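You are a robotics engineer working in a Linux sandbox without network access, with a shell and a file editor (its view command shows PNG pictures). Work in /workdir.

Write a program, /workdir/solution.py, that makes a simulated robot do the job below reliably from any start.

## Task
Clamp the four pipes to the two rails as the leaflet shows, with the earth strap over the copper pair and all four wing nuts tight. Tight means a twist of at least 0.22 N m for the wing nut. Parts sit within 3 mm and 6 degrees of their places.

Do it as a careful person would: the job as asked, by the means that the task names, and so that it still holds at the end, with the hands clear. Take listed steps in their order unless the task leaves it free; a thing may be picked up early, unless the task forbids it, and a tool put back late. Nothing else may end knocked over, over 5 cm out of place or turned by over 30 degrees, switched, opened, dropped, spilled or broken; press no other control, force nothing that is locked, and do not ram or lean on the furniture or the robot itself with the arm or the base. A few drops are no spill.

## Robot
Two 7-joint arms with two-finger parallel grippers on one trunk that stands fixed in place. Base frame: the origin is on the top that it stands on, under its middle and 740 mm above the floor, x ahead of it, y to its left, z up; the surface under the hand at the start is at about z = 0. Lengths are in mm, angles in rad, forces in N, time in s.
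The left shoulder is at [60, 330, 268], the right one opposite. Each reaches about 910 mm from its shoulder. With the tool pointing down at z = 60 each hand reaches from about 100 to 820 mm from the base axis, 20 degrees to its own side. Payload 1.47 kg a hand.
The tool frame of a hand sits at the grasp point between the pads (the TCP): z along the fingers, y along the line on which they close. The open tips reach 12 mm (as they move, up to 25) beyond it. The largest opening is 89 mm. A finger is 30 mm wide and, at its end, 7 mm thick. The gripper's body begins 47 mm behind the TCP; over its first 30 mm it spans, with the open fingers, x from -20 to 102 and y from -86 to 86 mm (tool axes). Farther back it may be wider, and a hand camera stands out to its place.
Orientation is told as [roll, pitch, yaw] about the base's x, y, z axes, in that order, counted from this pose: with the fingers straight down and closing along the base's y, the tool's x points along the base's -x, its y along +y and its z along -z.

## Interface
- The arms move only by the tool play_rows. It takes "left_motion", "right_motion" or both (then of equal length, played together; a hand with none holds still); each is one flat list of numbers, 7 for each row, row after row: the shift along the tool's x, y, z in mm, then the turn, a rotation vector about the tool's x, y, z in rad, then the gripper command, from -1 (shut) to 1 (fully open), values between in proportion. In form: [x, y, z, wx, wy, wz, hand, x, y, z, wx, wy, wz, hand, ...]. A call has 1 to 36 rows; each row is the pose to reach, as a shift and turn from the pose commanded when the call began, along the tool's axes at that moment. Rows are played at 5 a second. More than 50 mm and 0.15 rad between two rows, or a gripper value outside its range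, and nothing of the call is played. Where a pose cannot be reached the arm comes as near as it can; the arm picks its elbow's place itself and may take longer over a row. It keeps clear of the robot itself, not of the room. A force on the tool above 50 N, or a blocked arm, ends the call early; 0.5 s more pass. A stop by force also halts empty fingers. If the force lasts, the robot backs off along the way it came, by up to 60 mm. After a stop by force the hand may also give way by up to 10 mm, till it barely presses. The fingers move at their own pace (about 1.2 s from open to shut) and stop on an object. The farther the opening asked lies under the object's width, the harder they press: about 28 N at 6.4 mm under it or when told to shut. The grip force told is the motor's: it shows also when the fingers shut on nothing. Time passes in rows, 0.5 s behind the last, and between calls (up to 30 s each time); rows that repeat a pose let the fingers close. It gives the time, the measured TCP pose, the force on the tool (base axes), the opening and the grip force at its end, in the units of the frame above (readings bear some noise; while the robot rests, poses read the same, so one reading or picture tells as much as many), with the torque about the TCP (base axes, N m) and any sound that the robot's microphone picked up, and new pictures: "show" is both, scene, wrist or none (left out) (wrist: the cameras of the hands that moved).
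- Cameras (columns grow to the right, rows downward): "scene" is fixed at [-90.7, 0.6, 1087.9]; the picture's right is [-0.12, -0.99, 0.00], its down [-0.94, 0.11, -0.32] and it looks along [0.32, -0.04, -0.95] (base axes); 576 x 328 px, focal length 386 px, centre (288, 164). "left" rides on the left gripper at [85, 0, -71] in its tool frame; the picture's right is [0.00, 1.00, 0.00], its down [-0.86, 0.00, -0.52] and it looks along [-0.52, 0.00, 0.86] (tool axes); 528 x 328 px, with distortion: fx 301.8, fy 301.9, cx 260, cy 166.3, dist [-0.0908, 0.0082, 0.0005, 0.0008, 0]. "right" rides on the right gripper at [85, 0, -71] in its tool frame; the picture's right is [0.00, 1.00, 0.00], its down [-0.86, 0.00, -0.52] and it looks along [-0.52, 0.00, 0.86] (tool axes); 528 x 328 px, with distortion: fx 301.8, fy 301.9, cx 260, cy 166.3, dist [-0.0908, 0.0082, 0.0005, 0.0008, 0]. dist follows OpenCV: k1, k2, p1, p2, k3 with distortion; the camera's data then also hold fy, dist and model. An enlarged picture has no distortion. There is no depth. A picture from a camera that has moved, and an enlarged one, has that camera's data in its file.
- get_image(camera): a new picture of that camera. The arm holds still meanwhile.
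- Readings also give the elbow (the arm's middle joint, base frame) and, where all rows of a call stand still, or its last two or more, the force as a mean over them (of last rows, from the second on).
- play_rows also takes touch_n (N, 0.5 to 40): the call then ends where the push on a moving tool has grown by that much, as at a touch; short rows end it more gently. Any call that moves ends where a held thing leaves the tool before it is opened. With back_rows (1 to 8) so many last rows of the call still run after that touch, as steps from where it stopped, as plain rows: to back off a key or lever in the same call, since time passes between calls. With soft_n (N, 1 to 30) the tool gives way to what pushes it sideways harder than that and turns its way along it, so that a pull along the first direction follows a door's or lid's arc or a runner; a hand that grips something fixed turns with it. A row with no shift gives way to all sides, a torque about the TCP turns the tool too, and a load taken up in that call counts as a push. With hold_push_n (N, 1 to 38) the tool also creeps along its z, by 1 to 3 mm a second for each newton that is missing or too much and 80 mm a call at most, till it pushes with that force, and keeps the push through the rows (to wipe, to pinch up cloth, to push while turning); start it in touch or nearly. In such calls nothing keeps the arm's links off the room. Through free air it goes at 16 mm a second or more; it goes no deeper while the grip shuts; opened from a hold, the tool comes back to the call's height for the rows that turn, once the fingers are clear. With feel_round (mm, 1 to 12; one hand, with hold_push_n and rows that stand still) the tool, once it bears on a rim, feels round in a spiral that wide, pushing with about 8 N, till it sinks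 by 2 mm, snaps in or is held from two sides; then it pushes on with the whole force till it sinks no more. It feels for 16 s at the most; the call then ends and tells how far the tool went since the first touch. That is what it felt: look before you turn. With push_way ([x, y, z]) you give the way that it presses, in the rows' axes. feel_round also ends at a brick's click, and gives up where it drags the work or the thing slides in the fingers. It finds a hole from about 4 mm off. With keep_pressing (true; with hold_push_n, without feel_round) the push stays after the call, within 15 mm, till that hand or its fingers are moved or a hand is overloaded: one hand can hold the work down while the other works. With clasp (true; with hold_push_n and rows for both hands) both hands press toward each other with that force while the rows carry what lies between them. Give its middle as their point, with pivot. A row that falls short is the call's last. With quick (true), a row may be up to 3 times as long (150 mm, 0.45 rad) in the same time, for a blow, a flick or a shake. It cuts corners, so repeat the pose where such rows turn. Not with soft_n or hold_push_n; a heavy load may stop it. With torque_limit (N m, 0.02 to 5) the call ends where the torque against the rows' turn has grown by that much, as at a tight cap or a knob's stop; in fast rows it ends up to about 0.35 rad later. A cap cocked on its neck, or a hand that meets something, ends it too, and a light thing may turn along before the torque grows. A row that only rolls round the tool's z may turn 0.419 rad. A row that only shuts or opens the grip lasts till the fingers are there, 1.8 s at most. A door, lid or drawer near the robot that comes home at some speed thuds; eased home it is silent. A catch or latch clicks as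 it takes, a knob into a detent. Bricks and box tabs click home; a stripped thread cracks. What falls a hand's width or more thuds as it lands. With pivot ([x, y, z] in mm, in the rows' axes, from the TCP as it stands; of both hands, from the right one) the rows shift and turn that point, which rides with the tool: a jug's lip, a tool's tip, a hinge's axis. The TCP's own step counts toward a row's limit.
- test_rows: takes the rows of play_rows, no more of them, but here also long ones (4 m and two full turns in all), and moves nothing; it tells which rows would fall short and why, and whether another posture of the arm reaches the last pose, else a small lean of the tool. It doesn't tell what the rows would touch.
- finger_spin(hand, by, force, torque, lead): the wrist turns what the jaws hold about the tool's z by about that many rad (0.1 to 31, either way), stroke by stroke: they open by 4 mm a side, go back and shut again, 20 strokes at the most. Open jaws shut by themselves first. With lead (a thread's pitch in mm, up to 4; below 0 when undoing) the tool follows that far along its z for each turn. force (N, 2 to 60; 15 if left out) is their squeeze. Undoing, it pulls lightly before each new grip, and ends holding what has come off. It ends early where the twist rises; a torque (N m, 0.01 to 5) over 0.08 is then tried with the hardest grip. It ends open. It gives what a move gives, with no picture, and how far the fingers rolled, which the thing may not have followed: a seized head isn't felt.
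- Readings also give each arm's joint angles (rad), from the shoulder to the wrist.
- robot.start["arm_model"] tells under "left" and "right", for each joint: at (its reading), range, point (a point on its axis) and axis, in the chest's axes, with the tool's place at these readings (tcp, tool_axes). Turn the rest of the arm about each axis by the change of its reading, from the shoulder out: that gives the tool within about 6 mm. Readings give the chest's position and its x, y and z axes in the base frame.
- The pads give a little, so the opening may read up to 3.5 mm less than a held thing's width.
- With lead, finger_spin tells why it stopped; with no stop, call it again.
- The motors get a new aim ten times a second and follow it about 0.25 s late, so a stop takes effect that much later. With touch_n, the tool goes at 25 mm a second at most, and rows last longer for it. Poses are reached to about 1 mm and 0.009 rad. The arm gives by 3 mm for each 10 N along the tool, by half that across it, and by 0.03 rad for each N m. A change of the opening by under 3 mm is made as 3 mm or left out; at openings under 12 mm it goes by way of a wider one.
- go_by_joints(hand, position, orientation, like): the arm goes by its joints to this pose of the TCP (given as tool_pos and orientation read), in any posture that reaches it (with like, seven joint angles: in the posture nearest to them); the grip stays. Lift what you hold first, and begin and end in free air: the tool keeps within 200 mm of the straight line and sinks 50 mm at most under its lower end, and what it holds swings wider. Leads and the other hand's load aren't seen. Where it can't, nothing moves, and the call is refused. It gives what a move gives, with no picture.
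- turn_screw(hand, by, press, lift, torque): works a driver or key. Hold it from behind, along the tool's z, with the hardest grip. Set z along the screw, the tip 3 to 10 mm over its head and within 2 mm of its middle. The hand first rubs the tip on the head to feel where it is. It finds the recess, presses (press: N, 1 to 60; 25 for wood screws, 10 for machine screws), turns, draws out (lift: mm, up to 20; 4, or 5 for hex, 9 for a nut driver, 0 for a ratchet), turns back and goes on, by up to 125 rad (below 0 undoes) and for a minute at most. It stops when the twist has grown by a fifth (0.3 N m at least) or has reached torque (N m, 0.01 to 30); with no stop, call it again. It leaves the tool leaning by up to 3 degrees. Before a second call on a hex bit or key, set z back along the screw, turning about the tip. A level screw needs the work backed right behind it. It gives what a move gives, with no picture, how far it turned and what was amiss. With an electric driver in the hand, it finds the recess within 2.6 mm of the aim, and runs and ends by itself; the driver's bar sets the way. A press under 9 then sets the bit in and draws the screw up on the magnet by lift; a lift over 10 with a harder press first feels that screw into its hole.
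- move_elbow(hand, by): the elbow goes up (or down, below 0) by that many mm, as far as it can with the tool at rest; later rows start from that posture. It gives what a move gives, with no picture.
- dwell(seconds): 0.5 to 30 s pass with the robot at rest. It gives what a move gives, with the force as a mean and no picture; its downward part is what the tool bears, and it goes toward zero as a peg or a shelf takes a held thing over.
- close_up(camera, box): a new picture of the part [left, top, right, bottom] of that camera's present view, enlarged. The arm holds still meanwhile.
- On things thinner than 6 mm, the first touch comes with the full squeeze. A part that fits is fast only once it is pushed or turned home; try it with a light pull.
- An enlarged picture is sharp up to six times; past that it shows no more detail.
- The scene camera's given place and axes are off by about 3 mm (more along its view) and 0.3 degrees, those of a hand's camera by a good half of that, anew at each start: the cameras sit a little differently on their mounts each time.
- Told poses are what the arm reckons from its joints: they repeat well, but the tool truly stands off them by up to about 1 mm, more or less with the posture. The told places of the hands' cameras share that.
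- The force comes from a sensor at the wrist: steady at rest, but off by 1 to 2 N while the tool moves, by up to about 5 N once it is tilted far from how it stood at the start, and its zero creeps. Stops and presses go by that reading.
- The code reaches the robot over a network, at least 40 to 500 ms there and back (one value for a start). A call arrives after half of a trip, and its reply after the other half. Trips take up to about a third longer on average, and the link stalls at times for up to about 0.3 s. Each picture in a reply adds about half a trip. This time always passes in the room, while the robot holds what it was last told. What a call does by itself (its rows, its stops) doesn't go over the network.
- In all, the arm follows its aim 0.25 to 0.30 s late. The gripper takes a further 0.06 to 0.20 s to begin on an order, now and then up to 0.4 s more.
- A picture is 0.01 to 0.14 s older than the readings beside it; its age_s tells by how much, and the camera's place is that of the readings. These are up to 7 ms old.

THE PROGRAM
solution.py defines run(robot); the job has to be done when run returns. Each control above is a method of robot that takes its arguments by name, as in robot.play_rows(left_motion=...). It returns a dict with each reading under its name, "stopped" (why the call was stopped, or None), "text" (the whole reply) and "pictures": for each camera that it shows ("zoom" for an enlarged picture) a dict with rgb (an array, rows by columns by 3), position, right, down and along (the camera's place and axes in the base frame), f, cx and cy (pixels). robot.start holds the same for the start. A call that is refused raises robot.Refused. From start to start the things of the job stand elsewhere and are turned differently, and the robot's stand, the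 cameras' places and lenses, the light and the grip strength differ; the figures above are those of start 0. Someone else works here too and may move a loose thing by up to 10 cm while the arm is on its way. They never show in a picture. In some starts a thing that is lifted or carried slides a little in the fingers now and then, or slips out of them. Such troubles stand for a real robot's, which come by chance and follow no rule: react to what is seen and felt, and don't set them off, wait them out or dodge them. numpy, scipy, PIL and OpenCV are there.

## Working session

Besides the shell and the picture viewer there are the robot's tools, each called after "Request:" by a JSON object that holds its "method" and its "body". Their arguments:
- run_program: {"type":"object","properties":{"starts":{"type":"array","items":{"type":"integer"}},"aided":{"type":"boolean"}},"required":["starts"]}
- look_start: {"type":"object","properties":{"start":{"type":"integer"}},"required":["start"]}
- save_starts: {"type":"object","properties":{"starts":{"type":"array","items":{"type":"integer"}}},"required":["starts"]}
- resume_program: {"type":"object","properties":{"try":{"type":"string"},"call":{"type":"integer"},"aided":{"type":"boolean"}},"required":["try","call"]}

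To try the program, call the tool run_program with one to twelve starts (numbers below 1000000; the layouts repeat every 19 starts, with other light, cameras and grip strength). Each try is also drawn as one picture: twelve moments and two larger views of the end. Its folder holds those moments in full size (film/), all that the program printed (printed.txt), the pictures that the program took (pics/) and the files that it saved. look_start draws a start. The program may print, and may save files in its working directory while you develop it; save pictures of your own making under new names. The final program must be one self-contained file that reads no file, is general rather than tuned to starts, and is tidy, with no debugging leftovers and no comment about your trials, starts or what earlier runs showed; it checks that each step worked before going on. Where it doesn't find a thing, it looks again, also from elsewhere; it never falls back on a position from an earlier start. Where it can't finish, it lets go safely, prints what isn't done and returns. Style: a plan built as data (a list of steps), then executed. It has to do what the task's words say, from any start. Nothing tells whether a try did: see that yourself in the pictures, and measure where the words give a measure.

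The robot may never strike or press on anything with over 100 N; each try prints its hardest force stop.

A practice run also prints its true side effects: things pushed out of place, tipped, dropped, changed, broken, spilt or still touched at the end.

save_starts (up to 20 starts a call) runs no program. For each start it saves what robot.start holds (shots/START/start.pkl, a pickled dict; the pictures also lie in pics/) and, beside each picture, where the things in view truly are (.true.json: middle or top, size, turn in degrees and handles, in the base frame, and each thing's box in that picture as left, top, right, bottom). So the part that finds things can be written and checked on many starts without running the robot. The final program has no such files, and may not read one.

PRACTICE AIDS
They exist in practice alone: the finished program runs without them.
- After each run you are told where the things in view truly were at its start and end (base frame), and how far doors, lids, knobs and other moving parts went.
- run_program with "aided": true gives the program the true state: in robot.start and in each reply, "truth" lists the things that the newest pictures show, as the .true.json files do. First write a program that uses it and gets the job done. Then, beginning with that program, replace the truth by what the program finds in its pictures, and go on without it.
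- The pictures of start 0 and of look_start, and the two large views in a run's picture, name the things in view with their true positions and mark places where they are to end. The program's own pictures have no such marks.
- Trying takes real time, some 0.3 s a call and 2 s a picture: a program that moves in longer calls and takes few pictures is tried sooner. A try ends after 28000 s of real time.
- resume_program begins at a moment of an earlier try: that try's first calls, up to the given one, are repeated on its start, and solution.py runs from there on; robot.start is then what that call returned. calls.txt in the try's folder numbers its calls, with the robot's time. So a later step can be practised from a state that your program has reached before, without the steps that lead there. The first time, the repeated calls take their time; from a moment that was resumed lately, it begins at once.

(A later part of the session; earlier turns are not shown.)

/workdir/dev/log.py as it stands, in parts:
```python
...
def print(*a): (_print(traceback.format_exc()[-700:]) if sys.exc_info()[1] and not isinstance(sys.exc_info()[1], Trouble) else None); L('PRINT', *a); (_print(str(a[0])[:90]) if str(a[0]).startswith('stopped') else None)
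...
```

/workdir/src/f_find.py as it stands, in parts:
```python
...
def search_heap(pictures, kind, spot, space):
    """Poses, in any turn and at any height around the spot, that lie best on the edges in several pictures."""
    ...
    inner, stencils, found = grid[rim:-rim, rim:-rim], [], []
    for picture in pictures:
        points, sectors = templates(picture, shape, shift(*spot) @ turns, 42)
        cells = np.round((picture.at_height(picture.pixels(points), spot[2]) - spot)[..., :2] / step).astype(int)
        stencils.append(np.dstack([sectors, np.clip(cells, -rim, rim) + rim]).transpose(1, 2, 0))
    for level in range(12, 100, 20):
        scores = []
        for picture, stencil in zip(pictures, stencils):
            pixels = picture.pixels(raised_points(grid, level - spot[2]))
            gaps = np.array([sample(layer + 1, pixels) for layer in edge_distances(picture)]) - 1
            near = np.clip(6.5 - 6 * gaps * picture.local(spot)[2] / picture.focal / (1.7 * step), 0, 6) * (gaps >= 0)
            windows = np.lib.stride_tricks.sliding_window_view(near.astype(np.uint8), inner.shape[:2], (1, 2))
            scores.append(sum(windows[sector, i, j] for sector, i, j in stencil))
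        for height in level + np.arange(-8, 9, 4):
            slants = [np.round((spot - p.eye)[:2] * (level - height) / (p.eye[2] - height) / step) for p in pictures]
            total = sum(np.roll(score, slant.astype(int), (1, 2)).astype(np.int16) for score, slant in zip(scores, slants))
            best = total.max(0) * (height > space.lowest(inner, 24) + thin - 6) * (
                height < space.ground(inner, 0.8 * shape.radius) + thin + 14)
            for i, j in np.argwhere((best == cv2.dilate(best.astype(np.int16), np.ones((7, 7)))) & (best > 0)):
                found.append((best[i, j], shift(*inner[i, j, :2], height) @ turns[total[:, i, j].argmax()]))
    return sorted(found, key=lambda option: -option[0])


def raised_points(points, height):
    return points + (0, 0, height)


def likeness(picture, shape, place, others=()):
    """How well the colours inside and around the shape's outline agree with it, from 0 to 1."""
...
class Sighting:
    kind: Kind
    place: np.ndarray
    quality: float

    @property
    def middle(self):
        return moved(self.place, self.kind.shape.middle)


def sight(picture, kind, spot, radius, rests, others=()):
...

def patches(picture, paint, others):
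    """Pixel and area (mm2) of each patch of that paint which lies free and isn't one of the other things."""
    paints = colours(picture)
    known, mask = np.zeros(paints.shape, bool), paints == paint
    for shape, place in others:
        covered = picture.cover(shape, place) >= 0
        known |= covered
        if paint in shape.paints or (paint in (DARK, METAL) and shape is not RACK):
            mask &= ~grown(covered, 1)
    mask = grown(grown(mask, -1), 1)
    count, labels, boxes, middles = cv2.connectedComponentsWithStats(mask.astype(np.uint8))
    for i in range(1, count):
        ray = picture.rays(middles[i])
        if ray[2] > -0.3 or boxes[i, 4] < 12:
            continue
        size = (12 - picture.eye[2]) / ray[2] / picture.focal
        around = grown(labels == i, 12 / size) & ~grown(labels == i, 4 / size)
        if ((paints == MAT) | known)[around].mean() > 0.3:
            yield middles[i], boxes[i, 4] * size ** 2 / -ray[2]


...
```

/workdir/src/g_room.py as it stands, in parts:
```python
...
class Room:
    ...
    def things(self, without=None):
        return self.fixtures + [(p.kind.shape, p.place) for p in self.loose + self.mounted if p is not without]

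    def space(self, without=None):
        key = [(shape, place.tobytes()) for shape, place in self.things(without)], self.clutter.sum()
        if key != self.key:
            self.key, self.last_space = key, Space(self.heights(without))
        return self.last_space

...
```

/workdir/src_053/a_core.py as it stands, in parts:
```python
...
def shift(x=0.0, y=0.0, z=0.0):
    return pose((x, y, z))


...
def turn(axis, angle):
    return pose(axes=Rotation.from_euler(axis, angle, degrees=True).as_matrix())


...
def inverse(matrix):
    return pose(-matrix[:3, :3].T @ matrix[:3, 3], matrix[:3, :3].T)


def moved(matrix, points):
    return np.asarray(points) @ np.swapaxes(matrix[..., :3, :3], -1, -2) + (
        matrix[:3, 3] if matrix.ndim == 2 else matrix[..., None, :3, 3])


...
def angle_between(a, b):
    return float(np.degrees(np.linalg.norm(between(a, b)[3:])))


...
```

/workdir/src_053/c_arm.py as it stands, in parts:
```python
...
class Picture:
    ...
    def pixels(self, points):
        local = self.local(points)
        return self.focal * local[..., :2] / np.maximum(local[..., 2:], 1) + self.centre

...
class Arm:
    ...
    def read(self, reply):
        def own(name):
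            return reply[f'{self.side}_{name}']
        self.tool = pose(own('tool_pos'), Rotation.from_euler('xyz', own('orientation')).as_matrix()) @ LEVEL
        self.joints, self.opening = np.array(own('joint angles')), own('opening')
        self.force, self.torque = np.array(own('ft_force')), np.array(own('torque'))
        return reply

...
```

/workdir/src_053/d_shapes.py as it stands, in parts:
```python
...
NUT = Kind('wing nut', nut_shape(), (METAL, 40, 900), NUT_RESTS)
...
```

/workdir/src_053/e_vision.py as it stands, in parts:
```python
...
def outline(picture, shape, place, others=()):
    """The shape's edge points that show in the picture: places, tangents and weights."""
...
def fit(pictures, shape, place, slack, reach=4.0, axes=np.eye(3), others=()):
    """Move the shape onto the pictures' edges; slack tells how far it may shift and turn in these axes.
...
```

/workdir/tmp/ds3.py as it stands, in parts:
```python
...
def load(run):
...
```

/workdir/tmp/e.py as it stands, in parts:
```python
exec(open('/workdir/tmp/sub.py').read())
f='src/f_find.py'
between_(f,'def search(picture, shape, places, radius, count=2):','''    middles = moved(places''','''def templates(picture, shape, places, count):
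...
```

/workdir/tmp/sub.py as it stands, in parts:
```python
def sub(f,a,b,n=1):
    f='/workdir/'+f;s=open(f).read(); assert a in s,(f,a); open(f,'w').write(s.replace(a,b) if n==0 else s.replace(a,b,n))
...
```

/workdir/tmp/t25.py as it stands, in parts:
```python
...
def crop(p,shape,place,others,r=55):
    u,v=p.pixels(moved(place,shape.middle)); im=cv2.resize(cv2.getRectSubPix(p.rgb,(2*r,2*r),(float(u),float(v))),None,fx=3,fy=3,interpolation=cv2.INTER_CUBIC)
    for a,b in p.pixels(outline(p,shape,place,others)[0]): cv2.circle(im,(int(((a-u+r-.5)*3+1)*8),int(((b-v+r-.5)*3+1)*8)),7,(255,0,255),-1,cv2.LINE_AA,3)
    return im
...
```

```bash
cd /workdir; cat src/c_arm.py; cat dev/log.py; cat dev/e18.py; cat tmp/ds3.py tmp/t24.py tmp/t25.py
```

```text
# ---------------------------------------------------------------------------------------------
# One arm with its gripper and camera
# ---------------------------------------------------------------------------------------------

FULL_OPENING = 88.8
LEVEL = turn('y', 180)
CAMERA = pose((85, 0, -71), np.array([[0, 1, 0], [-0.856, 0, -0.517], [-0.517, 0, 0.856]]).T)
CAMERA[:3, :3] = Rotation.from_matrix(CAMERA[:3, :3]).as_matrix()
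CAMERA_PITCH, CAMERA_FOCAL, CAMERA_SIZE = 31.1, 301.8, np.array([528, 328])
CAMERA_CENTRE = np.array([260, 166.3])


def tip_length(opening):
    """How far the finger tips reach beyond the TCP."""
    return np.sqrt(55 ** 2 - (opening / 2 - 8.93) ** 2) - 30.04


class Picture:
    """A picture without distortion, with the pose of its camera and of the tool that carries it."""

    def __init__(self, data, opening, mount=np.eye(4)):
        axes = Rotation.from_matrix(np.array([data['right'], data['down'], data['along']]).T).as_matrix()
        self.rgb = np.ascontiguousarray(data['rgb'][..., :3])
        self.told, self.opening, self.covers = pose(data['position'], axes), opening, {}
        self.camera, self.tool = self.told @ mount, self.told @ inverse(CAMERA)
        self.focal, self.centre = data['f'], np.array([data['cx'], data['cy']]) - 0.5
        self.size = np.array(self.rgb.shape[1::-1])

    @property
    def eye(self):
        return self.camera[:3, 3]

    def local(self, points):
        return (points - self.eye) @ self.camera[:3, :3]

    def pixels(self, points):
        local = self.local(points)
        return self.focal * local[..., :2] / np.maximum(local[..., 2:], 1) + self.centre

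    def rays(self, pixels):
        flat = (np.asarray(pixels, float) - self.centre) / self.focal
        return np.concatenate([flat, np.ones_like(flat[..., :1])], -1) @ self.camera[:3, :3].T

    def at_height(self, pixels, height):
        rays = self.rays(pixels)
        return self.eye + rays * (height - self.eye[2]) / rays[..., 2:]

    def contains(self, pixels, margin=0):
        return np.all((pixels >= margin) & (pixels <= self.size - 1 - margin), -1)

    def cover(self, shape, place):
        """The drawing of a thing that stays where it is."""
        key = shape, place.tobytes(), self.camera.tobytes()
        if key not in self.covers:
            self.covers[key] = shape.draw(self, place).astype(np.int16)
        return self.covers[key]

    def shown(self, things):
        """Those of the things that may come into the picture."""
        def inside(shape, place):
            local = self.local(moved(place, shape.middle))
            return np.all(np.abs(self.focal * local[:2] + (self.centre - self.size / 2) * local[2])
                          < self.size / 2 * local[2] + 1.5 * shape.radius * self.focal)
        return [thing for thing in things if inside(*thing)]


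class Arm:
    def __init__(self, robot, side):
        self.robot, self.side, self.chain = robot, side, Chain(robot.start, side)
        self.mount, self.load, self.other = np.eye(4), None, None
        x, y, _ = self.chain.shoulder
        self.parking = downward((x + 90, y + np.sign(y) * 560, 370), np.sign(y) * 81)
        self.read(robot.start)
        self.aim, self.grip = self.tool, FULL_OPENING

    def read(self, reply):
        def own(name):
            return reply[f'{self.side}_{name}']
        self.tool = pose(own('tool_pos'), Rotation.from_euler('xyz', own('orientation')).as_matrix()) @ LEVEL
        self.joints, self.opening = np.array(own('joint angles')), own('opening')
        self.force, self.torque = np.array(own('ft_force')), np.array(own('torque'))
        return reply

    def radius(self, point):
        return float(np.linalg.norm(point[:2] - self.chain.shoulder[:2]))

    def rows(self, path, grips):
        rows = np.c_[[between(self.aim, goal) for goal in path], np.clip(2 * np.array(grips) / FULL_OPENING - 1, -1, 1)]
        for last, row in zip(rows, rows[1:]):
            if last[3:6] @ row[3:6] < -4:
                row[3:6] -= 2 * np.pi * unit(row[3:6])
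        return {f'{self.side}_motion': rows.ravel().tolist()}

    def verdict(self, path):
        try:
            return self.robot.test_rows(**self.rows(path, [self.grip] * len(path)))['text']
        except self.robot.Refused:
            return ''

    def can(self, path):
        """Whether the arm can follow the poses without meeting its limits or the robot itself."""
        return 'every row is in reach' in self.verdict(path)

    def could(self, goal):
        """Whether any posture of the arm reaches the pose."""
        text = self.verdict([goal])
        return 'every row is in reach' in text or 'another posture' in text

    def check_load(self, stop):
        if self.load and (self.opening < 2 or 'left the tool' in (stop or '')):
            kind, self.load = self.load.kind, None
            raise Missing(f'the {kind.name} slipped out of the fingers', kind, self.tool[:3, 3])

    def jump(self, goal, like):
        """Go by the joints; tells whether the robot found a way."""
        angles = Rotation.from_matrix((goal @ LEVEL)[:3, :3]).as_euler('xyz')
        try:
            reply = self.read(self.robot.go_by_joints(
                hand=self.side, position=goal[:3, 3].tolist(), orientation=angles.tolist(), like=list(map(float, like))))
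        except self.robot.Refused:
            return False
        arrived = not reply['stopped'] and distance(self.tool, goal) < 4
        self.aim = goal if arrived else self.tool
        self.check_load(reply['stopped'])
        return arrived

    def play(self, path, grips=None, **options):
        """Play poses as rows; tells why the robot stopped, or None."""
        grips = grips or [self.grip] * len(path)
        self.grip = grips[-1]
        for first in range(0, len(path), 36):
            part = slice(first, first + 36)
            try:
                reply = self.read(self.robot.play_rows(**self.rows(path[part], grips[part]), **options))
            except self.robot.Refused as refusal:
                raise Trouble(f'the robot refused a move: {refusal}') from refusal
            stop = reply['stopped'] or ('out of reach' if 'out of reach' in reply['text'] else None)
            self.aim = self.tool if stop or 'hold_push_n' in options else path[part][-1]
            self.check_load(stop)
            if stop:
                return stop
        return None

    def line(self, goal, step=45.0, start=None):
        """Poses along the straight way to the goal."""
        start = self.aim if start is None else start
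        way = between(start, goal)
        count = int(max(1, np.ceil(np.linalg.norm(way[:3]) / step), np.ceil(np.linalg.norm(way[3:]) / 0.14)))
        return [start @ nudge(way * (i + 1) / count) for i in range(count)]

    def go(self, goal, step=45.0, **options):
        return self.play(self.line(goal, step), **options)

    def press(self, path, force, **options):
        """Play poses while pushing straight down."""
        return self.play(path, hold_push_n=force, push_way=(-self.aim[2, :3]).tolist(), **options)

    @property
    def carried(self):
        return self.tool @ self.load.place

    def set_grip(self, opening):
        return self.play([self.aim], [opening])

    def photo(self, box=(0, 0, *CAMERA_SIZE)):
        reply = self.robot.close_up(camera=self.side, box=[int(v) for v in box])
        picture = Picture(reply['pictures']['zoom'], self.opening, self.mount)
        self.tool = picture.tool
        return picture

    def photo_of(self, points, margin):
        """An enlarged picture that holds the points, with a margin in mm."""
        local = moved(inverse(self.tool @ CAMERA), points)
        flat = local[:, :2] / local[:, 2:]
        flat = flat * (1 - 0.085 * np.minimum(1.2, (flat ** 2).sum(1, keepdims=True)))
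        low, high = CAMERA_FOCAL * flat.min(0) + CAMERA_CENTRE, CAMERA_FOCAL * flat.max(0) + CAMERA_CENTRE
        size = high - low + 2 * margin * CAMERA_FOCAL / local[:, 2].mean()
        size = CAMERA_SIZE * np.clip((size / CAMERA_SIZE).max(), 1 / 6, 1)
        corner = np.clip((low + high - size) / 2, 0, CAMERA_SIZE - size)
        return self.photo(np.round([*corner, *(corner + size)]))


def viewpoint(target, bearing, reach, pitch=CAMERA_PITCH, above=0.0):
    """Tool pose from which the camera sees the target at that distance, so many degrees above the picture's middle."""
    tool = downward((0, 0, 0), bearing, pitch)
    seen = moved(tool @ CAMERA @ turn('x', above), [0, 0, reach])
    return shift(*(np.asarray(target) - seen)) @ tool




# ---- development instrumentation ----
import pickle, time as _time
np.set_printoptions(precision=1, suppress=True, linewidth=220)
_S = dict(clock=0, n=0, truth=[], last=None)
_print = print
_LOG = open('log.txt', 'w', buffering=1)
def L(*a): _print(f"[{_S['clock']:.0f}|{_S['n']}]", *a, file=_LOG)
import sys, traceback
def print(*a): (_print(traceback.format_exc()[-700:]) if sys.exc_info()[1] and not isinstance(sys.exc_info()[1], Trouble) else None); L('PRINT', *a); (_print(str(a[0])[:90]) if str(a[0]).startswith('stopped') else None)
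def P(T): return f"{T[:3,3]} b{heading(T):.0f} l{lean(T):.0f}"
def six(v): return np.r_[v[:3], np.degrees(v[3:])]
class Spy:
    def __init__(s, r): s.r = r; s.start = r.start; s.Refused = r.Refused
    def __getattr__(s, n):
        def f(**k):
            _S['n'] += 1
            try: d = getattr(s.r, n)(**k)
            except s.Refused as e:
                _S['n'] -= 1
                (L('   REFUSED', n, str(e)[:150]) if 'found no way' not in str(e) else None); raise
            _S['clock'] = d.get('clock', _S['clock']); _S['last'] = d
            if d.get('truth'):
                t = d['truth']; _S['truth'] = t.get('things', t) if isinstance(t, dict) else t
            ex = [l for l in d['text'].split('\n') if l and not l.startswith(('left_', 'right_', 'clock', 'chest'))]
            if n == 'test_rows':
                if 'every row is' not in d['text']: L('   test', ' '.join(ex)[:300])
            elif n not in ('close_up', 'get_image'):
                side = k.get('hand') or ('left' if 'left_motion' in k else 'right')
                o = {a: b for a, b in k.items() if a in ('touch_n', 'hold_push_n', 'torque_limit', 'feel_round')}
                ex = [e.replace('the force on the tool changed by as much as was asked','touch').replace('stopped in row','st').split('; the ')[0][:100] for e in ex if 'joints allow' not in e and 'stops so far' not in e and 'arm so far' not in e]
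                if any('leant' in e or 'blocked' in e for e in ex): L('PRINT LEANT:', ex[0], d[side+'_joint angles'])
                if o or ex or VERBOSE: L('   ', n[:4], side[0], o or '', np.array(d[side+'_tool_pos']), 'F', np.array(d[side+'_ft_force']), 'Tz', d[side+'_torque'][2], 'w', d[side+'_opening'], 'q7', d[side+'_joint angles'][6], ex or '')
            return d
        return f
VERBOSE = False
_pics = []
def _wrap(owner, name, before=None, after=None):
    g = owner[name] if isinstance(owner, dict) else getattr(owner, name)
    static = not isinstance(owner, dict) and isinstance(owner.__dict__[name], staticmethod)
    def f(*a, **k):
        b = before(*a, **k) if before else None
        r = g(*a, **k)
        if after: after(r, b, *a, **k)
        return r
    if isinstance(owner, dict): owner[name] = f
    else: setattr(owner, name, staticmethod(f) if static else f)
def _true(kind, p):
    c = [t for t in _S['truth'] if t['name'].split()[0] == kind.name.split()[0] and t['name'].split()[-1] == kind.name.split()[-1]]
    if not c: return ''
    t = min(c, key=lambda t: np.linalg.norm(p-t['centre'])); return f"true {p-t['centre']} y{t['yaw']} t{t['tilt']}"
def _shot(r, b, arm, *a, **k):
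    _S['pic'] = r; _pics.append(dict(n=_S['n'], side=arm.side, pic=_S['last']['pictures']['zoom'], opening=arm.opening, mount=arm.mount, load=arm.load and (arm.load.kind.name, arm.load.place)))
def _draw(tag, shape, place, others=()):
    p = _S['pic']; im = p.rgb.copy()
    for u, v in p.pixels(outline(p, shape, place, others)[0]): cv2.circle(im, (int(u*8), int(v*8)), 6, (255, 0, 255), -1, cv2.LINE_AA, 3)
    _pics[-1].update(tag=tag, place=place); cv2.imwrite(f"v{_S['n']:04d}_{tag}.jpg", im[:, :, ::-1])
_wrap(Arm, 'photo', after=_shot)
_wrap(Workplace, 'calibrate', after=lambda r, b, s, arm: L('cal', arm.side, six(between(np.eye(4), arm.mount)), P(s.plates[arm]) if arm in s.plates else None))
_wrap(Workplace, 'survey', after=lambda r, b, s: L('survey', '; '.join(f"{p.kind.name} {p.middle[:2].round()} {p.quality:.2f}" for p in sorted(s.room.loose, key=lambda p: (p.kind.name, -p.quality)))))
def _ins(r, b, s, arm, part): L('inspect', part.kind.name, part.middle, 'moved', part.middle-b, f'q{part.quality:.2f} up{part.place[2,2]:.2f}', _true(part.kind, part.middle)); _draw('insp', part.kind.shape, part.place)
_wrap(Workplace, 'inspect', lambda s, arm, part: part.middle, _ins)
_wrap(Workplace, 'pick', lambda s, part, g: L('PICK', part.kind.name, g.arm.side, 'w', g.grip.width, P(g.tool), f'cost {g.cost:.1f}', 'direct' if g.direct else 'relay'))
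_wrap(Workplace, 'push', lambda s, part, g: L('PUSH', part.kind.name, g.arm.side, part.middle, P(g.tool), 'by', g.push, f'cost {g.cost:.1f}'))
_wrap(globals(), 'slip_out', after=lambda r, b, arm, space: r and L('  SLIPPED OUT to', P(arm.aim)))
def _ml(r, b, arm): L('  load', six(between(b, arm.load.place)), f'borne {r:.2f} w{arm.opening}', _true(arm.load.kind, moved(arm.tool@arm.load.place, arm.load.kind.shape.middle))); _draw('load', arm.load.kind.shape, _S['pic'].tool@arm.load.place)
_wrap(Workplace, 'measure_load', lambda arm: arm.load.place, _ml)
_wrap(Workplace, 'search', lambda s, kind, near, **k: L('SEARCH', kind.name, near, k), lambda r, b, s, kind, near, **k: L('found', '; '.join(f'{p.middle[:2].round()} q{p.quality:.2f} u{p.place[2,2]:.1f}' for p in s.room.loose if p.kind is kind and p.quality > 0.5)))
_wrap(Workplace, 'set_down', after=lambda r, b, s, arm, *a: L('SET DOWN', s.room.loose[-1].middle))
_wrap(Workplace, 'send', after=lambda r, b, s, arm, goal, *a: r or L('  NO WAY', arm.side, P(goal), 'from', P(arm.aim), arm.joints.tolist()))
def _fit(r, b, pictures, shape, place, *a, **k):
    _S['fit'] = r
STUD_END = Shape([mark(circle(3.15, 0, 0, 0)), block((0, 1), span(1), (-30, -29), OTHER, False)], 1)
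def _st(r, b, picture, tip): L('  stud', r[0]-tip, f'{r[1]:.2f}'); _draw('stud', STUD_END, shift(*r[0]))
_wrap(globals(), 'find_stud_end', after=_st)
_wrap(globals(), 'fit', after=_fit)
def _cf(r, b, place, arm, step, seat):
    p = place.room.mounted[-1]; L('  confirm', six(between(seat, p.place)), f"{_S['fit'][1]:.2f}", _true(p.kind, moved(seat, p.kind.shape.middle))); _draw('conf', p.kind.shape, p.place)
_wrap(globals(), 'confirm', lambda place, arm, step, seat: L(f'  seated {over_seat(arm, seat):.1f}', arm.force), _cf)
_wrap(globals(), 'lower', after=lambda r, b, arm, seat, h, **k: L('  lowered', f'over {over_seat(arm, seat):.1f} (from {h:.1f})', (arm.carried-seat)[:2,3]))
def _fn(r, b, place, arm, nut, seat): L('  nut', six(between(seat, nut.place)), f"{_S['fit'][1]:.2f}", _true(NUT, nut.middle)); _draw('nut', NUT.shape, nut.place)
_wrap(globals(), 'find_nut', after=_fn)
import io, base64, zlib
def _named():
    d = {k: v for k, v in globals().items() if isinstance(v, (Kind, Shape))}
    d.update({k+'.shape': v.shape for k, v in d.items() if isinstance(v, Kind)})
    d.update({f'{k.name}.g{i}': g for k, gs in GRIPS.items() for i, g in enumerate(gs)})
    return d
def _save(r, b, place, step):
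    names = {id(v): k for k, v in _named().items()}
    class Pk(pickle.Pickler):
        def persistent_id(s, o): return 'robot' if isinstance(o, Spy) else (o.__name__ if isinstance(o, type) and o.__name__ in globals() and globals()[o.__name__] is o and not o.__module__.startswith(('scipy', 'numpy')) else names.get(id(o)))
    place.done = getattr(place, 'done', len(place.room.mounted) - 1) + 1
    place.room.key = place.room.last_space = None
    f = io.BytesIO(); Pk(f).dump((place, _S['n']))
    open(f'state{place.done:02d}_{_S["n"]}.bin', 'wb').write(base64.b64encode(zlib.compress(f.getvalue())))
_wrap(globals(), 'carry_out', after=_save)
_wrap(Workplace, 'survey', after=lambda r, b, s: _save(r, b, s, None))
def _resume(text, extra=0, count=99):
    global Workplace, make_plan
    mp, W = make_plan, Workplace
    def load(robot, kinds):
        names = {**globals(), **_named(), 'robot': robot, 'Workplace': W}
        class Un(pickle.Unpickler):
            def persistent_load(s, k): return names[k]
        place, _S['n'] = Un(io.BytesIO(zlib.decompress(base64.b64decode(text)))).load()
        W.survey = lambda s: None
        for a in place.arms: a.chain.clockwise = np.sign(a.chain.axes[6] @ a.chain.tool[:3, 2])
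        place.arms[1].other, place.arms[0].other = place.arms
        for k in ('mishaps', 'losses', 'phantoms'): setattr(place, k, getattr(place, k, []))
        place.done += extra
        place.kinds = kinds; del _S['plan'][:place.done]; del _S['plan'][count:]
        globals()['Workplace'] = W
        return place
    def plan(): _S['plan'] = mp(); return _S['plan']
    Workplace, make_plan = load, plan
_run = run
def run(robot):
    try: _run(Spy(robot))
    finally:
        L('END cpu', _time.process_time()); _print('end', _S['clock'], _S['n'])
        if KEEP: pickle.dump(_pics, open('pics.pkl', 'wb'))
KEEP = True
# dataset of parts dropped on the plate, seen with the views of the recovery
import random
def drop(place,step,rnd):
    for _ in range(8):
        place.refused=[]
        try: g=place.take(step,place.choose(step))
        except Missing as m: place.search(m.kind,m.near); continue
        except Trouble: continue
        if g.arm.load: break
    arm=g.arm; plate=place.room.fixtures[-1][1]
    for _ in range(20):
        p=moved(plate,(rnd.uniform(-85,85),rnd.uniform(-120,120),rnd.uniform(135,165)))
        if place.move(arm,downward(p,rnd.uniform(-180,180))): break
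    arm.load=None; arm.set_grip(min(88,arm.opening+25)); L('PRINT dropped',step.kind.name,moved(inverse(plate),p))
    return p
def _run(robot):
    rnd=random.Random(str(robot.start['left_joint angles'])+str(robot.start['pictures']['scene']['position']))
    plan=make_plan(); place=Workplace(robot,[s.kind for s in plan if s.fetch]); place.survey()
    first,count=STAGES[rnd.randrange(len(STAGES))]; L('PRINT stage',first)
    for step in plan[:first]: carry_out(place,step); print('done:',step.name)
    steps=[s for s in plan[first:] if s.fetch][:count]; drops=[]
    for step in steps:
        try: drops.append((step.kind.name,drop(place,step,rnd)))
        except Trouble as t:
            print('trouble',t)
            for arm in place.arms: place.withdraw(arm)
    plate=place.room.fixtures[-1][1]; regions=[]
    for x,y in product((-55,55),(-115,0,115)):
        spot=moved(plate,(x,y,40)); views=[]
        for arm in sorted(place.arms,key=lambda arm:abs(arm.radius(spot)-400)):
            arm.set_grip(FULL_OPENING)
            for bearing,pitch in ((0,0),(90,15),(180,0),(270,15)):
                if place.view(arm,spot,300,heading(plate)+bearing,pitch):
                    arm.photo_of(spot[None],60+max(s.kind.shape.radius for s in steps)); views.append(dict(_pics[-1],truth=_S['truth']))
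            if len(views)>2: break
        regions.append(dict(spot=spot,views=views))
    pickle.dump(dict(drops=drops,regions=regions,fix=[p for _,p in place.room.fixtures],mounted=[(p.kind.name,p.place) for p in place.room.mounted],loose=[(p.kind.name,p.place) for p in place.room.loose]),open('data.pkl','wb'))
    for arm in place.arms: place.park(arm)
STAGES=[(14,4)]
KEEP=False
from st import *
KINDS={k.name:k for k in G.values() if isinstance(k,Kind)}
def load(run):
    d=pickle.load(open(f'/workdir/runs/{run}/data.pkl','rb'))
    room=Room([(60,330,268),(60,-330,268)]); room.fixtures+=list(zip((RACK,LEAFLET,PLATE),d['fix'][3:])); room.clutter*=0
    room.mounted=[Sighting(KINDS[k],p,1) for k,p in d['mounted']]; room.loose=[Sighting(KINDS[k],p,q) for k,p,q in ((k,p,.4) for k,p in d['loose'])]
    truth={}
    for r in d['regions']:
        r['pics']=[Picture(v['pic'],v['opening'],v['mount']) for v in r['views']]
        for v in r['views']:
            for t in v['truth']: truth[t['name'],tuple(np.round(np.array(t['centre'])/4))]=t
    return d,room,list(truth.values())
if __name__=='__main__':
  ims=[]
  for s in (2,3,5,7,8,18):
    d,room,truth=load(f'057_start{s}'); pl=room.fixtures[-1][1]
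    print(s,[moved(inverse(pl),p).round()[:2].tolist() for k,p in d['drops']],[len(r['views']) for r in d['regions']])
    for t in truth:
        if t['name']=='wing nut':
            c=np.array(t['centre'],float); l=moved(inverse(pl),c); print('   ',l.round(),t['yaw'],t['tilt'])
            if abs(l[0])<110 and abs(l[1])<165:
                r=min(d['regions'],key=lambda r:np.linalg.norm((r['spot']-c)[:2])); row=[]
                for p in r['pics'][:4]:
                    u,v=p.pixels(c); row.append(cv2.getRectSubPix(p.rgb,(130,130),(float(u),float(v))))
                im=np.hstack(row+[row[0]*0]*(4-len(row))).copy(); cv2.putText(im,f'{s} {l.round()}',(2,12),0,.4,(255,255,0)); ims.append(im)
  ims+=[ims[0]*0]*(-len(ims)%3)
  cv2.imwrite('a.png',np.vstack([np.hstack(ims[i:i+3]) for i in range(0,len(ims),3)])[...,::-1])
from ds3 import *
import time
extra={2:[(344,209,11)],3:[(349,-9,15)],7:[(351,99,15)]}
for s in (2,3,5,7,8,18):
    d,room,truth=load(f'057_start{s}'); pl=room.fixtures[-1][1]; room.loose=[]
    nuts=[np.array(t['centre'],float) for t in truth if t['name']=='wing nut']+[np.array(e,float) for e in extra.get(s,[])]
    space=room.space(); others=room.things()[3:]; del others[1]
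    for r in d['regions']:
        F=search_heap(r['pics'],NUT,r['spot'],space); t=time.time(); seen=[]; out=[]
        for sc,p in F:
            m=moved(p,NUT.shape.middle)
            if any(np.linalg.norm(m-x)<9 for x in seen): continue
            seen.append(m)
            pl2,b=fit(r['pics'],NUT.shape,p,(3,3,3,12,12,12),3,others=others)
            ms=[match_edges(q,NUT.shape,pl2,0.5,others) for q in r['pics']]; full=sum(outline(q,NUT.shape,pl2)[2].sum() for q in r['pics'])
            m=moved(pl2,NUT.shape.middle); e=min(np.linalg.norm(m-c) for c in nuts)
            out.append((b,sum(x.length for x in ms)/(full+1e-9),np.mean([likeness(q,NUT.shape,pl2,others) for q in r['pics']]),e))
            if len(seen)>9: break
        out=sorted(out,key=lambda o:-o[0]*(o[1]>.3))
        print(s,moved(inverse(pl),r['spot']).round()[:2],f'{time.time()-t:.1f}s',' | '.join(f"b{b:.2f} v{v:.2f} l{l:.2f} {'TRUE %.1f'%e if e<6 else 'e%.0f'%e}" for b,v,l,e in out[:3]),flush=True)
from ds3 import *
def crop(p,shape,place,others,r=55):
    u,v=p.pixels(moved(place,shape.middle)); im=cv2.resize(cv2.getRectSubPix(p.rgb,(2*r,2*r),(float(u),float(v))),None,fx=3,fy=3,interpolation=cv2.INTER_CUBIC)
    for a,b in p.pixels(outline(p,shape,place,others)[0]): cv2.circle(im,(int(((a-u+r-.5)*3+1)*8),int(((b-v+r-.5)*3+1)*8)),7,(255,0,255),-1,cv2.LINE_AA,3)
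    return im
if __name__=='__main__':
  rows=[]
  for s,k in ((5,1),(7,1),(8,1)):
    d,room,truth=load(f'057_start{s}'); room.loose=[]; space=room.space(); others=room.things()[3:]; del others[1]
    r=d['regions'][k]; F=search_heap(r['pics'],NUT,r['spot'],space)
    c=min((np.array(t['centre']) for t in truth if t['name']=='wing nut'),key=lambda c:np.linalg.norm((c-r['spot'])[:2]))
    res=[]
    for i,(sc,p) in enumerate(F[:60]):
        if np.linalg.norm(moved(p,NUT.shape.middle)-c)<12:
            q,b=fit(r['pics'],NUT.shape,p,(3,3,3,12,12,12),3,others=others); print(s,i,sc,round(b,2),moved(q,NUT.shape.middle)-c,q[2,:3].round(2).tolist()); res.append((b,q))
    q=max(res,key=lambda x:x[0])[1]
    rows.append(np.hstack([crop(p,NUT.shape,q,others) for p in r['pics']]))
  cv2.imwrite('a.png',np.vstack(rows)[...,::-1])
```

```bash
cd /workdir/tmp; cat ds2.py; cat st.py; ls ../runs | grep -E '^049'; cat t26.py
```

```text
from st import *
KINDS={k.name:k for k in G.values() if isinstance(k,Kind)}
def sample_(s,i):
    d=pickle.load(open(f'/workdir/runs/049_start{s}/data.pkl','rb'))[i]
    return d
if __name__=='__main__':
  for s in (1,5,11,12,13,14,18):
    for i,d in enumerate(pickle.load(open(f'/workdir/runs/049_start{s}/data.pkl','rb'))):
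        P_=[Picture(v['pic'],v['opening'],v['mount']) for v in d['views']]
        print(s,i,d['kind'],np.round(d['spot']),'seat',d['seat'][:3,3].round(),[(p.eye-d['spot']).round()[:3].astype(int).tolist() for p in P_][:4] if i==0 else len(P_))
"""offline: load a saved state.  place,plan=state('033_start13',3)"""
import glob,pickle,io,zlib,base64,sys
import __main__ as M
src=''.join(open(f).read()+'\n\n' for f in sorted(glob.glob('/workdir/src/[a-z]_*.py')))
exec(compile(src,'sol','exec'),M.__dict__)
G=M.__dict__
G['np'].set_printoptions(precision=1,suppress=True,linewidth=200)
def named():
    d = {k: v for k, v in G.items() if isinstance(v, (G['Kind'], G['Shape']))}
    d.update({k+'.shape': v.shape for k, v in d.items() if isinstance(v, G['Kind'])})
    d.update({f'{k.name}.g{i}': g for k, gs in G['GRIPS'].items() for i, g in enumerate(gs)})
    return d
def state(run,n):
    names={**G,**named(),'robot':None}
    class Un(pickle.Unpickler):
        def persistent_load(s,k): return names[k]
    f=glob.glob(f'/workdir/runs/{run}/state{n:02d}_*.bin')[0]
    pl=Un(io.BytesIO(zlib.decompress(base64.b64decode(open(f).read())))).load()[0]; pl.arms[1].other,pl.arms[0].other=pl.arms
    return pl,G["make_plan"]()
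def P(T): return f"{T[:3,3]} b{G['heading'](T):.0f} l{G['lean'](T):.0f}"
def pics(run): return pickle.load(open(f'/workdir/runs/{run}/pics.pkl','rb'))
def layout(s):
    class Fake: start=pickle.load(open(f'/workdir/shots/{s}/start.pkl','rb'))
    d=pickle.load(open(f'/workdir/tmp/lay/{s}.pkl','rb')); plan=G['make_plan']()
    place=G['Workplace'](Fake,[st.kind for st in plan if st.fetch]); kinds={k.name:k for k in place.kinds}
    for a in place.arms:
        a.aim=a.tool=a.parking; a.joints=a.chain.postures(a.aim)[0][0]
        if a.side in d['plates']: place.plates[a]=d['plates'][a.side]
    place.room.fixtures+=list(zip((G['RACK'],G['LEAFLET'],G['PLATE']),d['fix'])); place.room.clutter=d['clutter']
    place.room.loose=[G['Sighting'](kinds[k],p,q) for k,p,q in d['loose']]
    return place,plan
__all__=[k for k in {**G,**globals()} if not k.startswith('_')]
globals().update({k:v for k,v in G.items() if k not in globals()})
049_start1
049_start11
049_start12
049_start13
049_start14
049_start16
049_start18
049_start5
from t25 import *
d,room,truth=load('057_start5'); room.loose=[]; space=room.space(); others=room.things()[3:]; del others[1]
r=d['regions'][1]; F=search_heap(r['pics'],NUT,r['spot'],space)
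np.set_printoptions(precision=2)
print([t for t in truth if t['name']=='wing nut'][2])
p=F[0][1]; print(p); q,b=fit(r['pics'],NUT.shape,p,(3,3,3,12,12,12),3,others=others); print(q,b)
print([(x.eye-q[:3,3]).round() for x in r['pics']])
q2,b=fit(r['pics'],NUT.shape,q,(3,3,3,12,12,12),3,others=others); print(q2,b)
cv2.imwrite('a.png',np.vstack([np.hstack([crop(x,NUT.shape,z,others) for x in r['pics']]) for z in (p,q,q2)])[...,::-1])
```

```bash
cd /workdir/tmp; python3 ds2.py | head -50; python3 - <<'E'
import pickle
d=pickle.load(open('/workdir/runs/049_start1/data.pkl','rb'))[0]
print(d.keys(), d['views'][0].keys()); print(d['views'][0].get('truth')[:2])
E
```

```text
1 0 small top [376. 205.  35.] seat [405. 252.  44.] [[35, 2, 240], [-5, -28, 241], [30, -1, 241], [-4, 30, 241]]
1 1 large top [360. 192.  35.] seat [404. 133.  49.] 4
1 2 earth strap [327. 342.  35.] seat [340. 252.  65.] 4
5 0 wing nut [296. 135.  35.] seat [275. 151.  67.] [[32, 1, 221], [-5, -25, 222], [26, -1, 222], [5, 25, 222]]
11 0 small saddle [440. 224.  35.] seat [275. 252.  20.] [[-28, -1, 239], [5, -28, 240], [-95, -1, 221], [-26, -148, 190]]
11 1 small saddle [506. 134.  35.] seat [405. 252.  20.] 4
11 2 large saddle [488. 128.  35.] seat [275. 134.  20.] 4
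11 3 large saddle [536. 281.  35.] seat [405. 135.  20.] 4
12 0 large saddle [ 316. -147.   35.] seat [ 277. -165.   20.] [[37, 1, 250], [5, -29, 251], [29, 0, 251], [-5, 30, 251]]
12 1 large saddle [ 249. -348.   35.] seat [ 407. -165.   20.] 4
12 2 hot pipe [332. 100.  35.] seat [341. -26.  43.] 4
12 3 cold pipe [ 345. -160.   35.] seat [341. -68.  43.] 4
12 4 waste pipe [ 329. -104.   35.] seat [ 341. -140.   48.] 4
12 5 waste pipe [ 350. -126.   35.] seat [ 341. -192.   48.] 4
13 0 wing nut [336. 239.  35.] seat [275. 252.  67.] [[133, -49, 178], [133, -49, 178], [-69, -57, 208], [-17, -88, 207]]
13 1 wing nut [273. 481.  35.] seat [405. 252.  67.] 4
13 2 wing nut [289. -74.  35.] seat [275. 134.  75.] 4
13 3 wing nut [467. -94.  35.] seat [405. 134.  75.] 4
14 0 large saddle [ 262. -241.   35.] seat [ 275. -266.   19.] [[99, 0, 234], [4, -30, 252], [29, -1, 252], [-4, 30, 252]]
14 1 hot pipe [ 330. -135.   35.] seat [ 340. -127.   43.] 4
14 2 cold pipe [ 337. -142.   35.] seat [ 340. -169.   43.] 4
14 3 waste pipe [ 346. -257.   35.] seat [ 340. -240.   48.] 4
14 4 waste pipe [ 329. -216.   35.] seat [ 339. -292.   48.] 4
18 0 small top [ 274. -215.   35.] seat [ 276. -148.   44.] [[95, -1, 224], [6, -29, 242], [28, -1, 242], [-6, 27, 242]]
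18 1 small top [ 348. -466.   35.] seat [ 406. -148.   44.] 4
18 2 large top [ 328. -217.   35.] seat [ 276. -266.   49.] 4
18 3 large top [ 330. -218.   35.] seat [ 406. -266.   49.] 4
18 4 earth strap [ 339. -166.   35.] seat [ 341. -148.   65.] 4
dict_keys(['kind', 'ref', 'now', 'truth', 'fix', 'mounted', 'loose', 'views', 'seat', 'spot']) dict_keys(['n', 'side', 'pic', 'opening', 'mount', 'load'])Traceback (most recent call last):
  File "<stdin>", line 3, in <module>
TypeError: 'NoneType' object is not subscriptable
```

```bash
cd /workdir; cat > tmp/ed.py <<'E'
exec(open('/workdir/tmp/sub.py').read())
f='src/f_find.py'
sub(f,"picture.pixels(raised_points(grid, level - spot[2]))","picture.pixels(grid + (0, 0, level - spot[2]))")
sub(f,'''    return sorted(found, key=lambda option: -option[0])


def raised_points(points, height):
    return points + (0, 0, height)
''','''    return [place for _, place in sorted(found, key=lambda option: -option[0])]
''')
sub(f,'''    quality: float

    @property
    def middle(self):
        return moved(self.place, self.kind.shape.middle)
''','''    quality: float
    perched: bool = False

    @property
    def middle(self):
        return moved(self.place, self.kind.shape.middle)
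''')
sub(f,'''def patches(picture, paint, others):''','''def sight_perched(pictures, kind, spot, room):
    """The best match of a kind that lies anyhow on or between other things, from pictures taken from several sides."""
    shape, others, found = kind.shape, pictures[0].shown(room.things()), []
    for start in search_heap(pictures, kind, spot, room.space())[:24]:
        for _ in range(2):
            start, borne = fit(pictures, shape, start, (3, 3, 3, 12, 12, 12), 3, others=others)
        seen = Sighting(kind, start, borne, perched=True)
        shown, whole = (sum(outline(picture, shape, start, blockers)[2].sum() for picture in pictures)
                        for blockers in (others, ()))
        if shown > 0.4 * whole and all(np.linalg.norm(part.middle - seen.middle) > 12 for part in room.mounted):
            found.append(seen)
    return max(found, key=lambda sighting: sighting.quality, default=None)


def patches(picture, paint, others):''')
E
python3 tmp/ed.py; cd tmp; cat > t27.py <<'E'
from ds3 import *
import time
extra={2:[(344,209,11)],3:[(349,-9,15)],7:[(351,99,15)]}
for s in map(int,sys.argv[1:]):
    d,room,truth=load(f'057_start{s}'); pl=room.fixtures[-1][1]; room.loose=[]
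    nuts=[np.array(t['centre'],float) for t in truth if t['name']=='wing nut']+[np.array(e,float) for e in extra.get(s,[])]
    for r in d['regions']:
        t=time.time(); x=sight_perched(r['pics'],NUT,r['spot'],room)
        near=[moved(inverse(pl),c).round().tolist() for c in nuts if np.abs((c-r['spot'])[:2]).max()<62]
        print(s,moved(inverse(pl),r['spot']).round()[:2],f'{time.time()-t:.1f}s',x and f"q{x.quality:.2f} e{min(np.linalg.norm(x.middle-c) for c in nuts):.1f} l{np.mean([likeness(q,NUT.shape,x.place,room.things()[5:]) for q in r['pics']]):.2f}",near,flush=True)
E
python3 t27.py 2 3 5 > o1 2>&1 & python3 t27.py 7 8 18 > o2 2>&1; wait; cat o1 o2
```

```text
2 [ -55. -115.] 5.4s q0.56 e142.4 l0.97 []
2 [-55.   0.] 5.5s q0.86 e1.1 l0.90 [[3.0, 18.0, 11.0]]
2 [-55. 115.] 5.5s q0.82 e1.5 l0.88 [[-38.0, 170.0, 12.0]]
2 [  55. -115.] 5.8s q0.57 e105.8 l0.97 []
2 [55.  0.] 5.4s q0.82 e0.8 l0.92 [[3.0, 18.0, 11.0]]
2 [ 55. 115.] 5.2s q0.47 e110.2 l0.81 []
3 [ -55. -115.] 4.9s q0.82 e0.8 l0.95 [[-26.0, -160.0, 7.0]]
3 [-55.  -0.] 5.2s q0.44 e88.3 l0.89 []
3 [-55. 115.] 5.4s q0.52 e148.5 l0.95 []
3 [  55. -115.] 5.3s q0.55 e86.3 l0.95 []
3 [55.  0.] 5.4s q0.83 e1.3 l0.91 [[17.0, -40.0, 11.0], [9.0, 1.0, 15.0]]
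3 [ 55. 115.] 4.9s q0.82 e0.7 l0.91 [[69.0, 144.0, 14.0]]
5 [ -55. -115.] 5.0s q0.53 e66.4 l0.85 []
5 [-55.   0.] 5.1s q0.55 e1.4 l0.97 [[-63.0, -20.0, 85.0]]
5 [-55. 115.] 5.2s q0.54 e99.1 l0.82 []
5 [  55. -115.] 5.1s q0.55 e124.0 l0.92 []
5 [55.  0.] 5.5s q0.86 e1.0 l0.75 [[28.0, 27.0, 11.0]]
5 [ 55. 115.] 5.9s q0.52 e95.6 l0.85 []
7 [ -55. -115.] 5.2s q0.53 e74.4 l0.84 [[7.0, -66.0, 11.0]]
7 [-55.   0.] 5.3s q0.47 e2.4 l0.50 [[-10.0, 34.0, 11.0]]
7 [-55. 115.] 5.4s q0.52 e95.4 l0.94 []
7 [  55. -115.] 6.2s q0.53 e71.9 l0.90 [[7.0, -66.0, 11.0]]
7 [55.  0.] 5.7s q0.82 e1.4 l0.89 [[11.0, 9.0, 16.0]]
7 [ 55. 115.] 5.2s q0.51 e123.3 l0.92 []
8 [ -55. -115.] 5.1s q0.52 e112.4 l0.87 []
8 [-55.   0.] 5.1s q0.51 e12.4 l0.84 [[-18.0, 32.0, 10.0]]
8 [-55. 115.] 5.3s q0.47 e87.8 l0.91 []
8 [  55. -115.] 5.2s q0.51 e52.4 l0.96 [[25.0, -75.0, 15.0]]
8 [55.  0.] 5.3s q0.76 e0.7 l0.97 [[15.0, 14.0, 10.0]]
8 [ 55. 115.] 5.1s q0.55 e123.0 l0.97 []
18 [ -55. -115.] 4.8s q0.86 e1.2 l0.99 [[-17.0, -55.0, 51.0]]
18 [-55.  -0.] 5.1s q0.83 e0.8 l0.98 [[-17.0, -55.0, 51.0], [-16.0, 7.0, 10.0]]
18 [-55. 115.] 5.0s q0.49 e118.2 l0.96 []
18 [  55. -115.] 6.0s q0.56 e48.6 l0.96 []
18 [55.  0.] 6.0s q0.58 e48.7 l0.94 []
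18 [ 55. 115.] 5.9s q0.54 e131.4 l0.90 []
```

```bash
cd /workdir/tmp; cat > t26.py <<'E'
from t25 import *
d,room,truth=load('057_start5'); room.loose=[]; others=room.things()[5:]
r=d['regions'][1]; x=sight_perched(r['pics'],NUT,r['spot'],room); q=x.place
np.set_printoptions(precision=2)
print([t for t in truth if t['name']=='wing nut' and t['centre'][2]>80]); print(q)
res=[]
for ax in 'xyz':
  for a in (20,-20,40,-40,180):
    s=q@shift(*NUT.shape.middle)@turn(ax,a)@shift(*-NUT.shape.middle)
    for _ in range(2): s,b=fit(r['pics'],NUT.shape,s,(3,3,3,12,12,12),3,others=others)
    res.append((b,s)); print(ax,a,round(b,2),round(angle_between(q,s)))
q2=max(res,key=lambda x:x[0])[1]; print(q2)
cv2.imwrite('a.png',np.vstack([np.hstack([crop(x,NUT.shape,z,others) for x in r['pics']]) for z in (q,q2)])[...,::-1])
E
python3 t26.py
```

```text
[{'name': 'wing nut', 'centre': [277.0, 69.0, 85.0], 'size': [39.0, 17.0, 21.0], 'yaw': -29.0, 'tilt': 0, 'foot_top_z': [74.0, 95.0]}]
[[ -0.91  -0.39  -0.14 279.44]
 [  0.42  -0.89  -0.21  71.13]
 [ -0.04  -0.24   0.97  73.78]
 [  0.     0.     0.     1.  ]]
x 20 0.68 15
x -20 0.5 10
x 40 0.47 36
x -40 0.42 28
x 180 0.42 174
y 20 0.51 12
y -20 0.54 13
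y 40 0.46 39
y -40 0.47 36
y 180 0.42 174
z 20 0.43 17
z -20 0.54 14
z 40 0.37 40
z -40 0.45 34
z 180 0.57 179
[[ -0.89  -0.46  -0.03 277.81]
 [  0.46  -0.89   0.02  67.99]
 [ -0.03   0.01   1.    73.28]
 [  0.     0.     0.     1.  ]]
```

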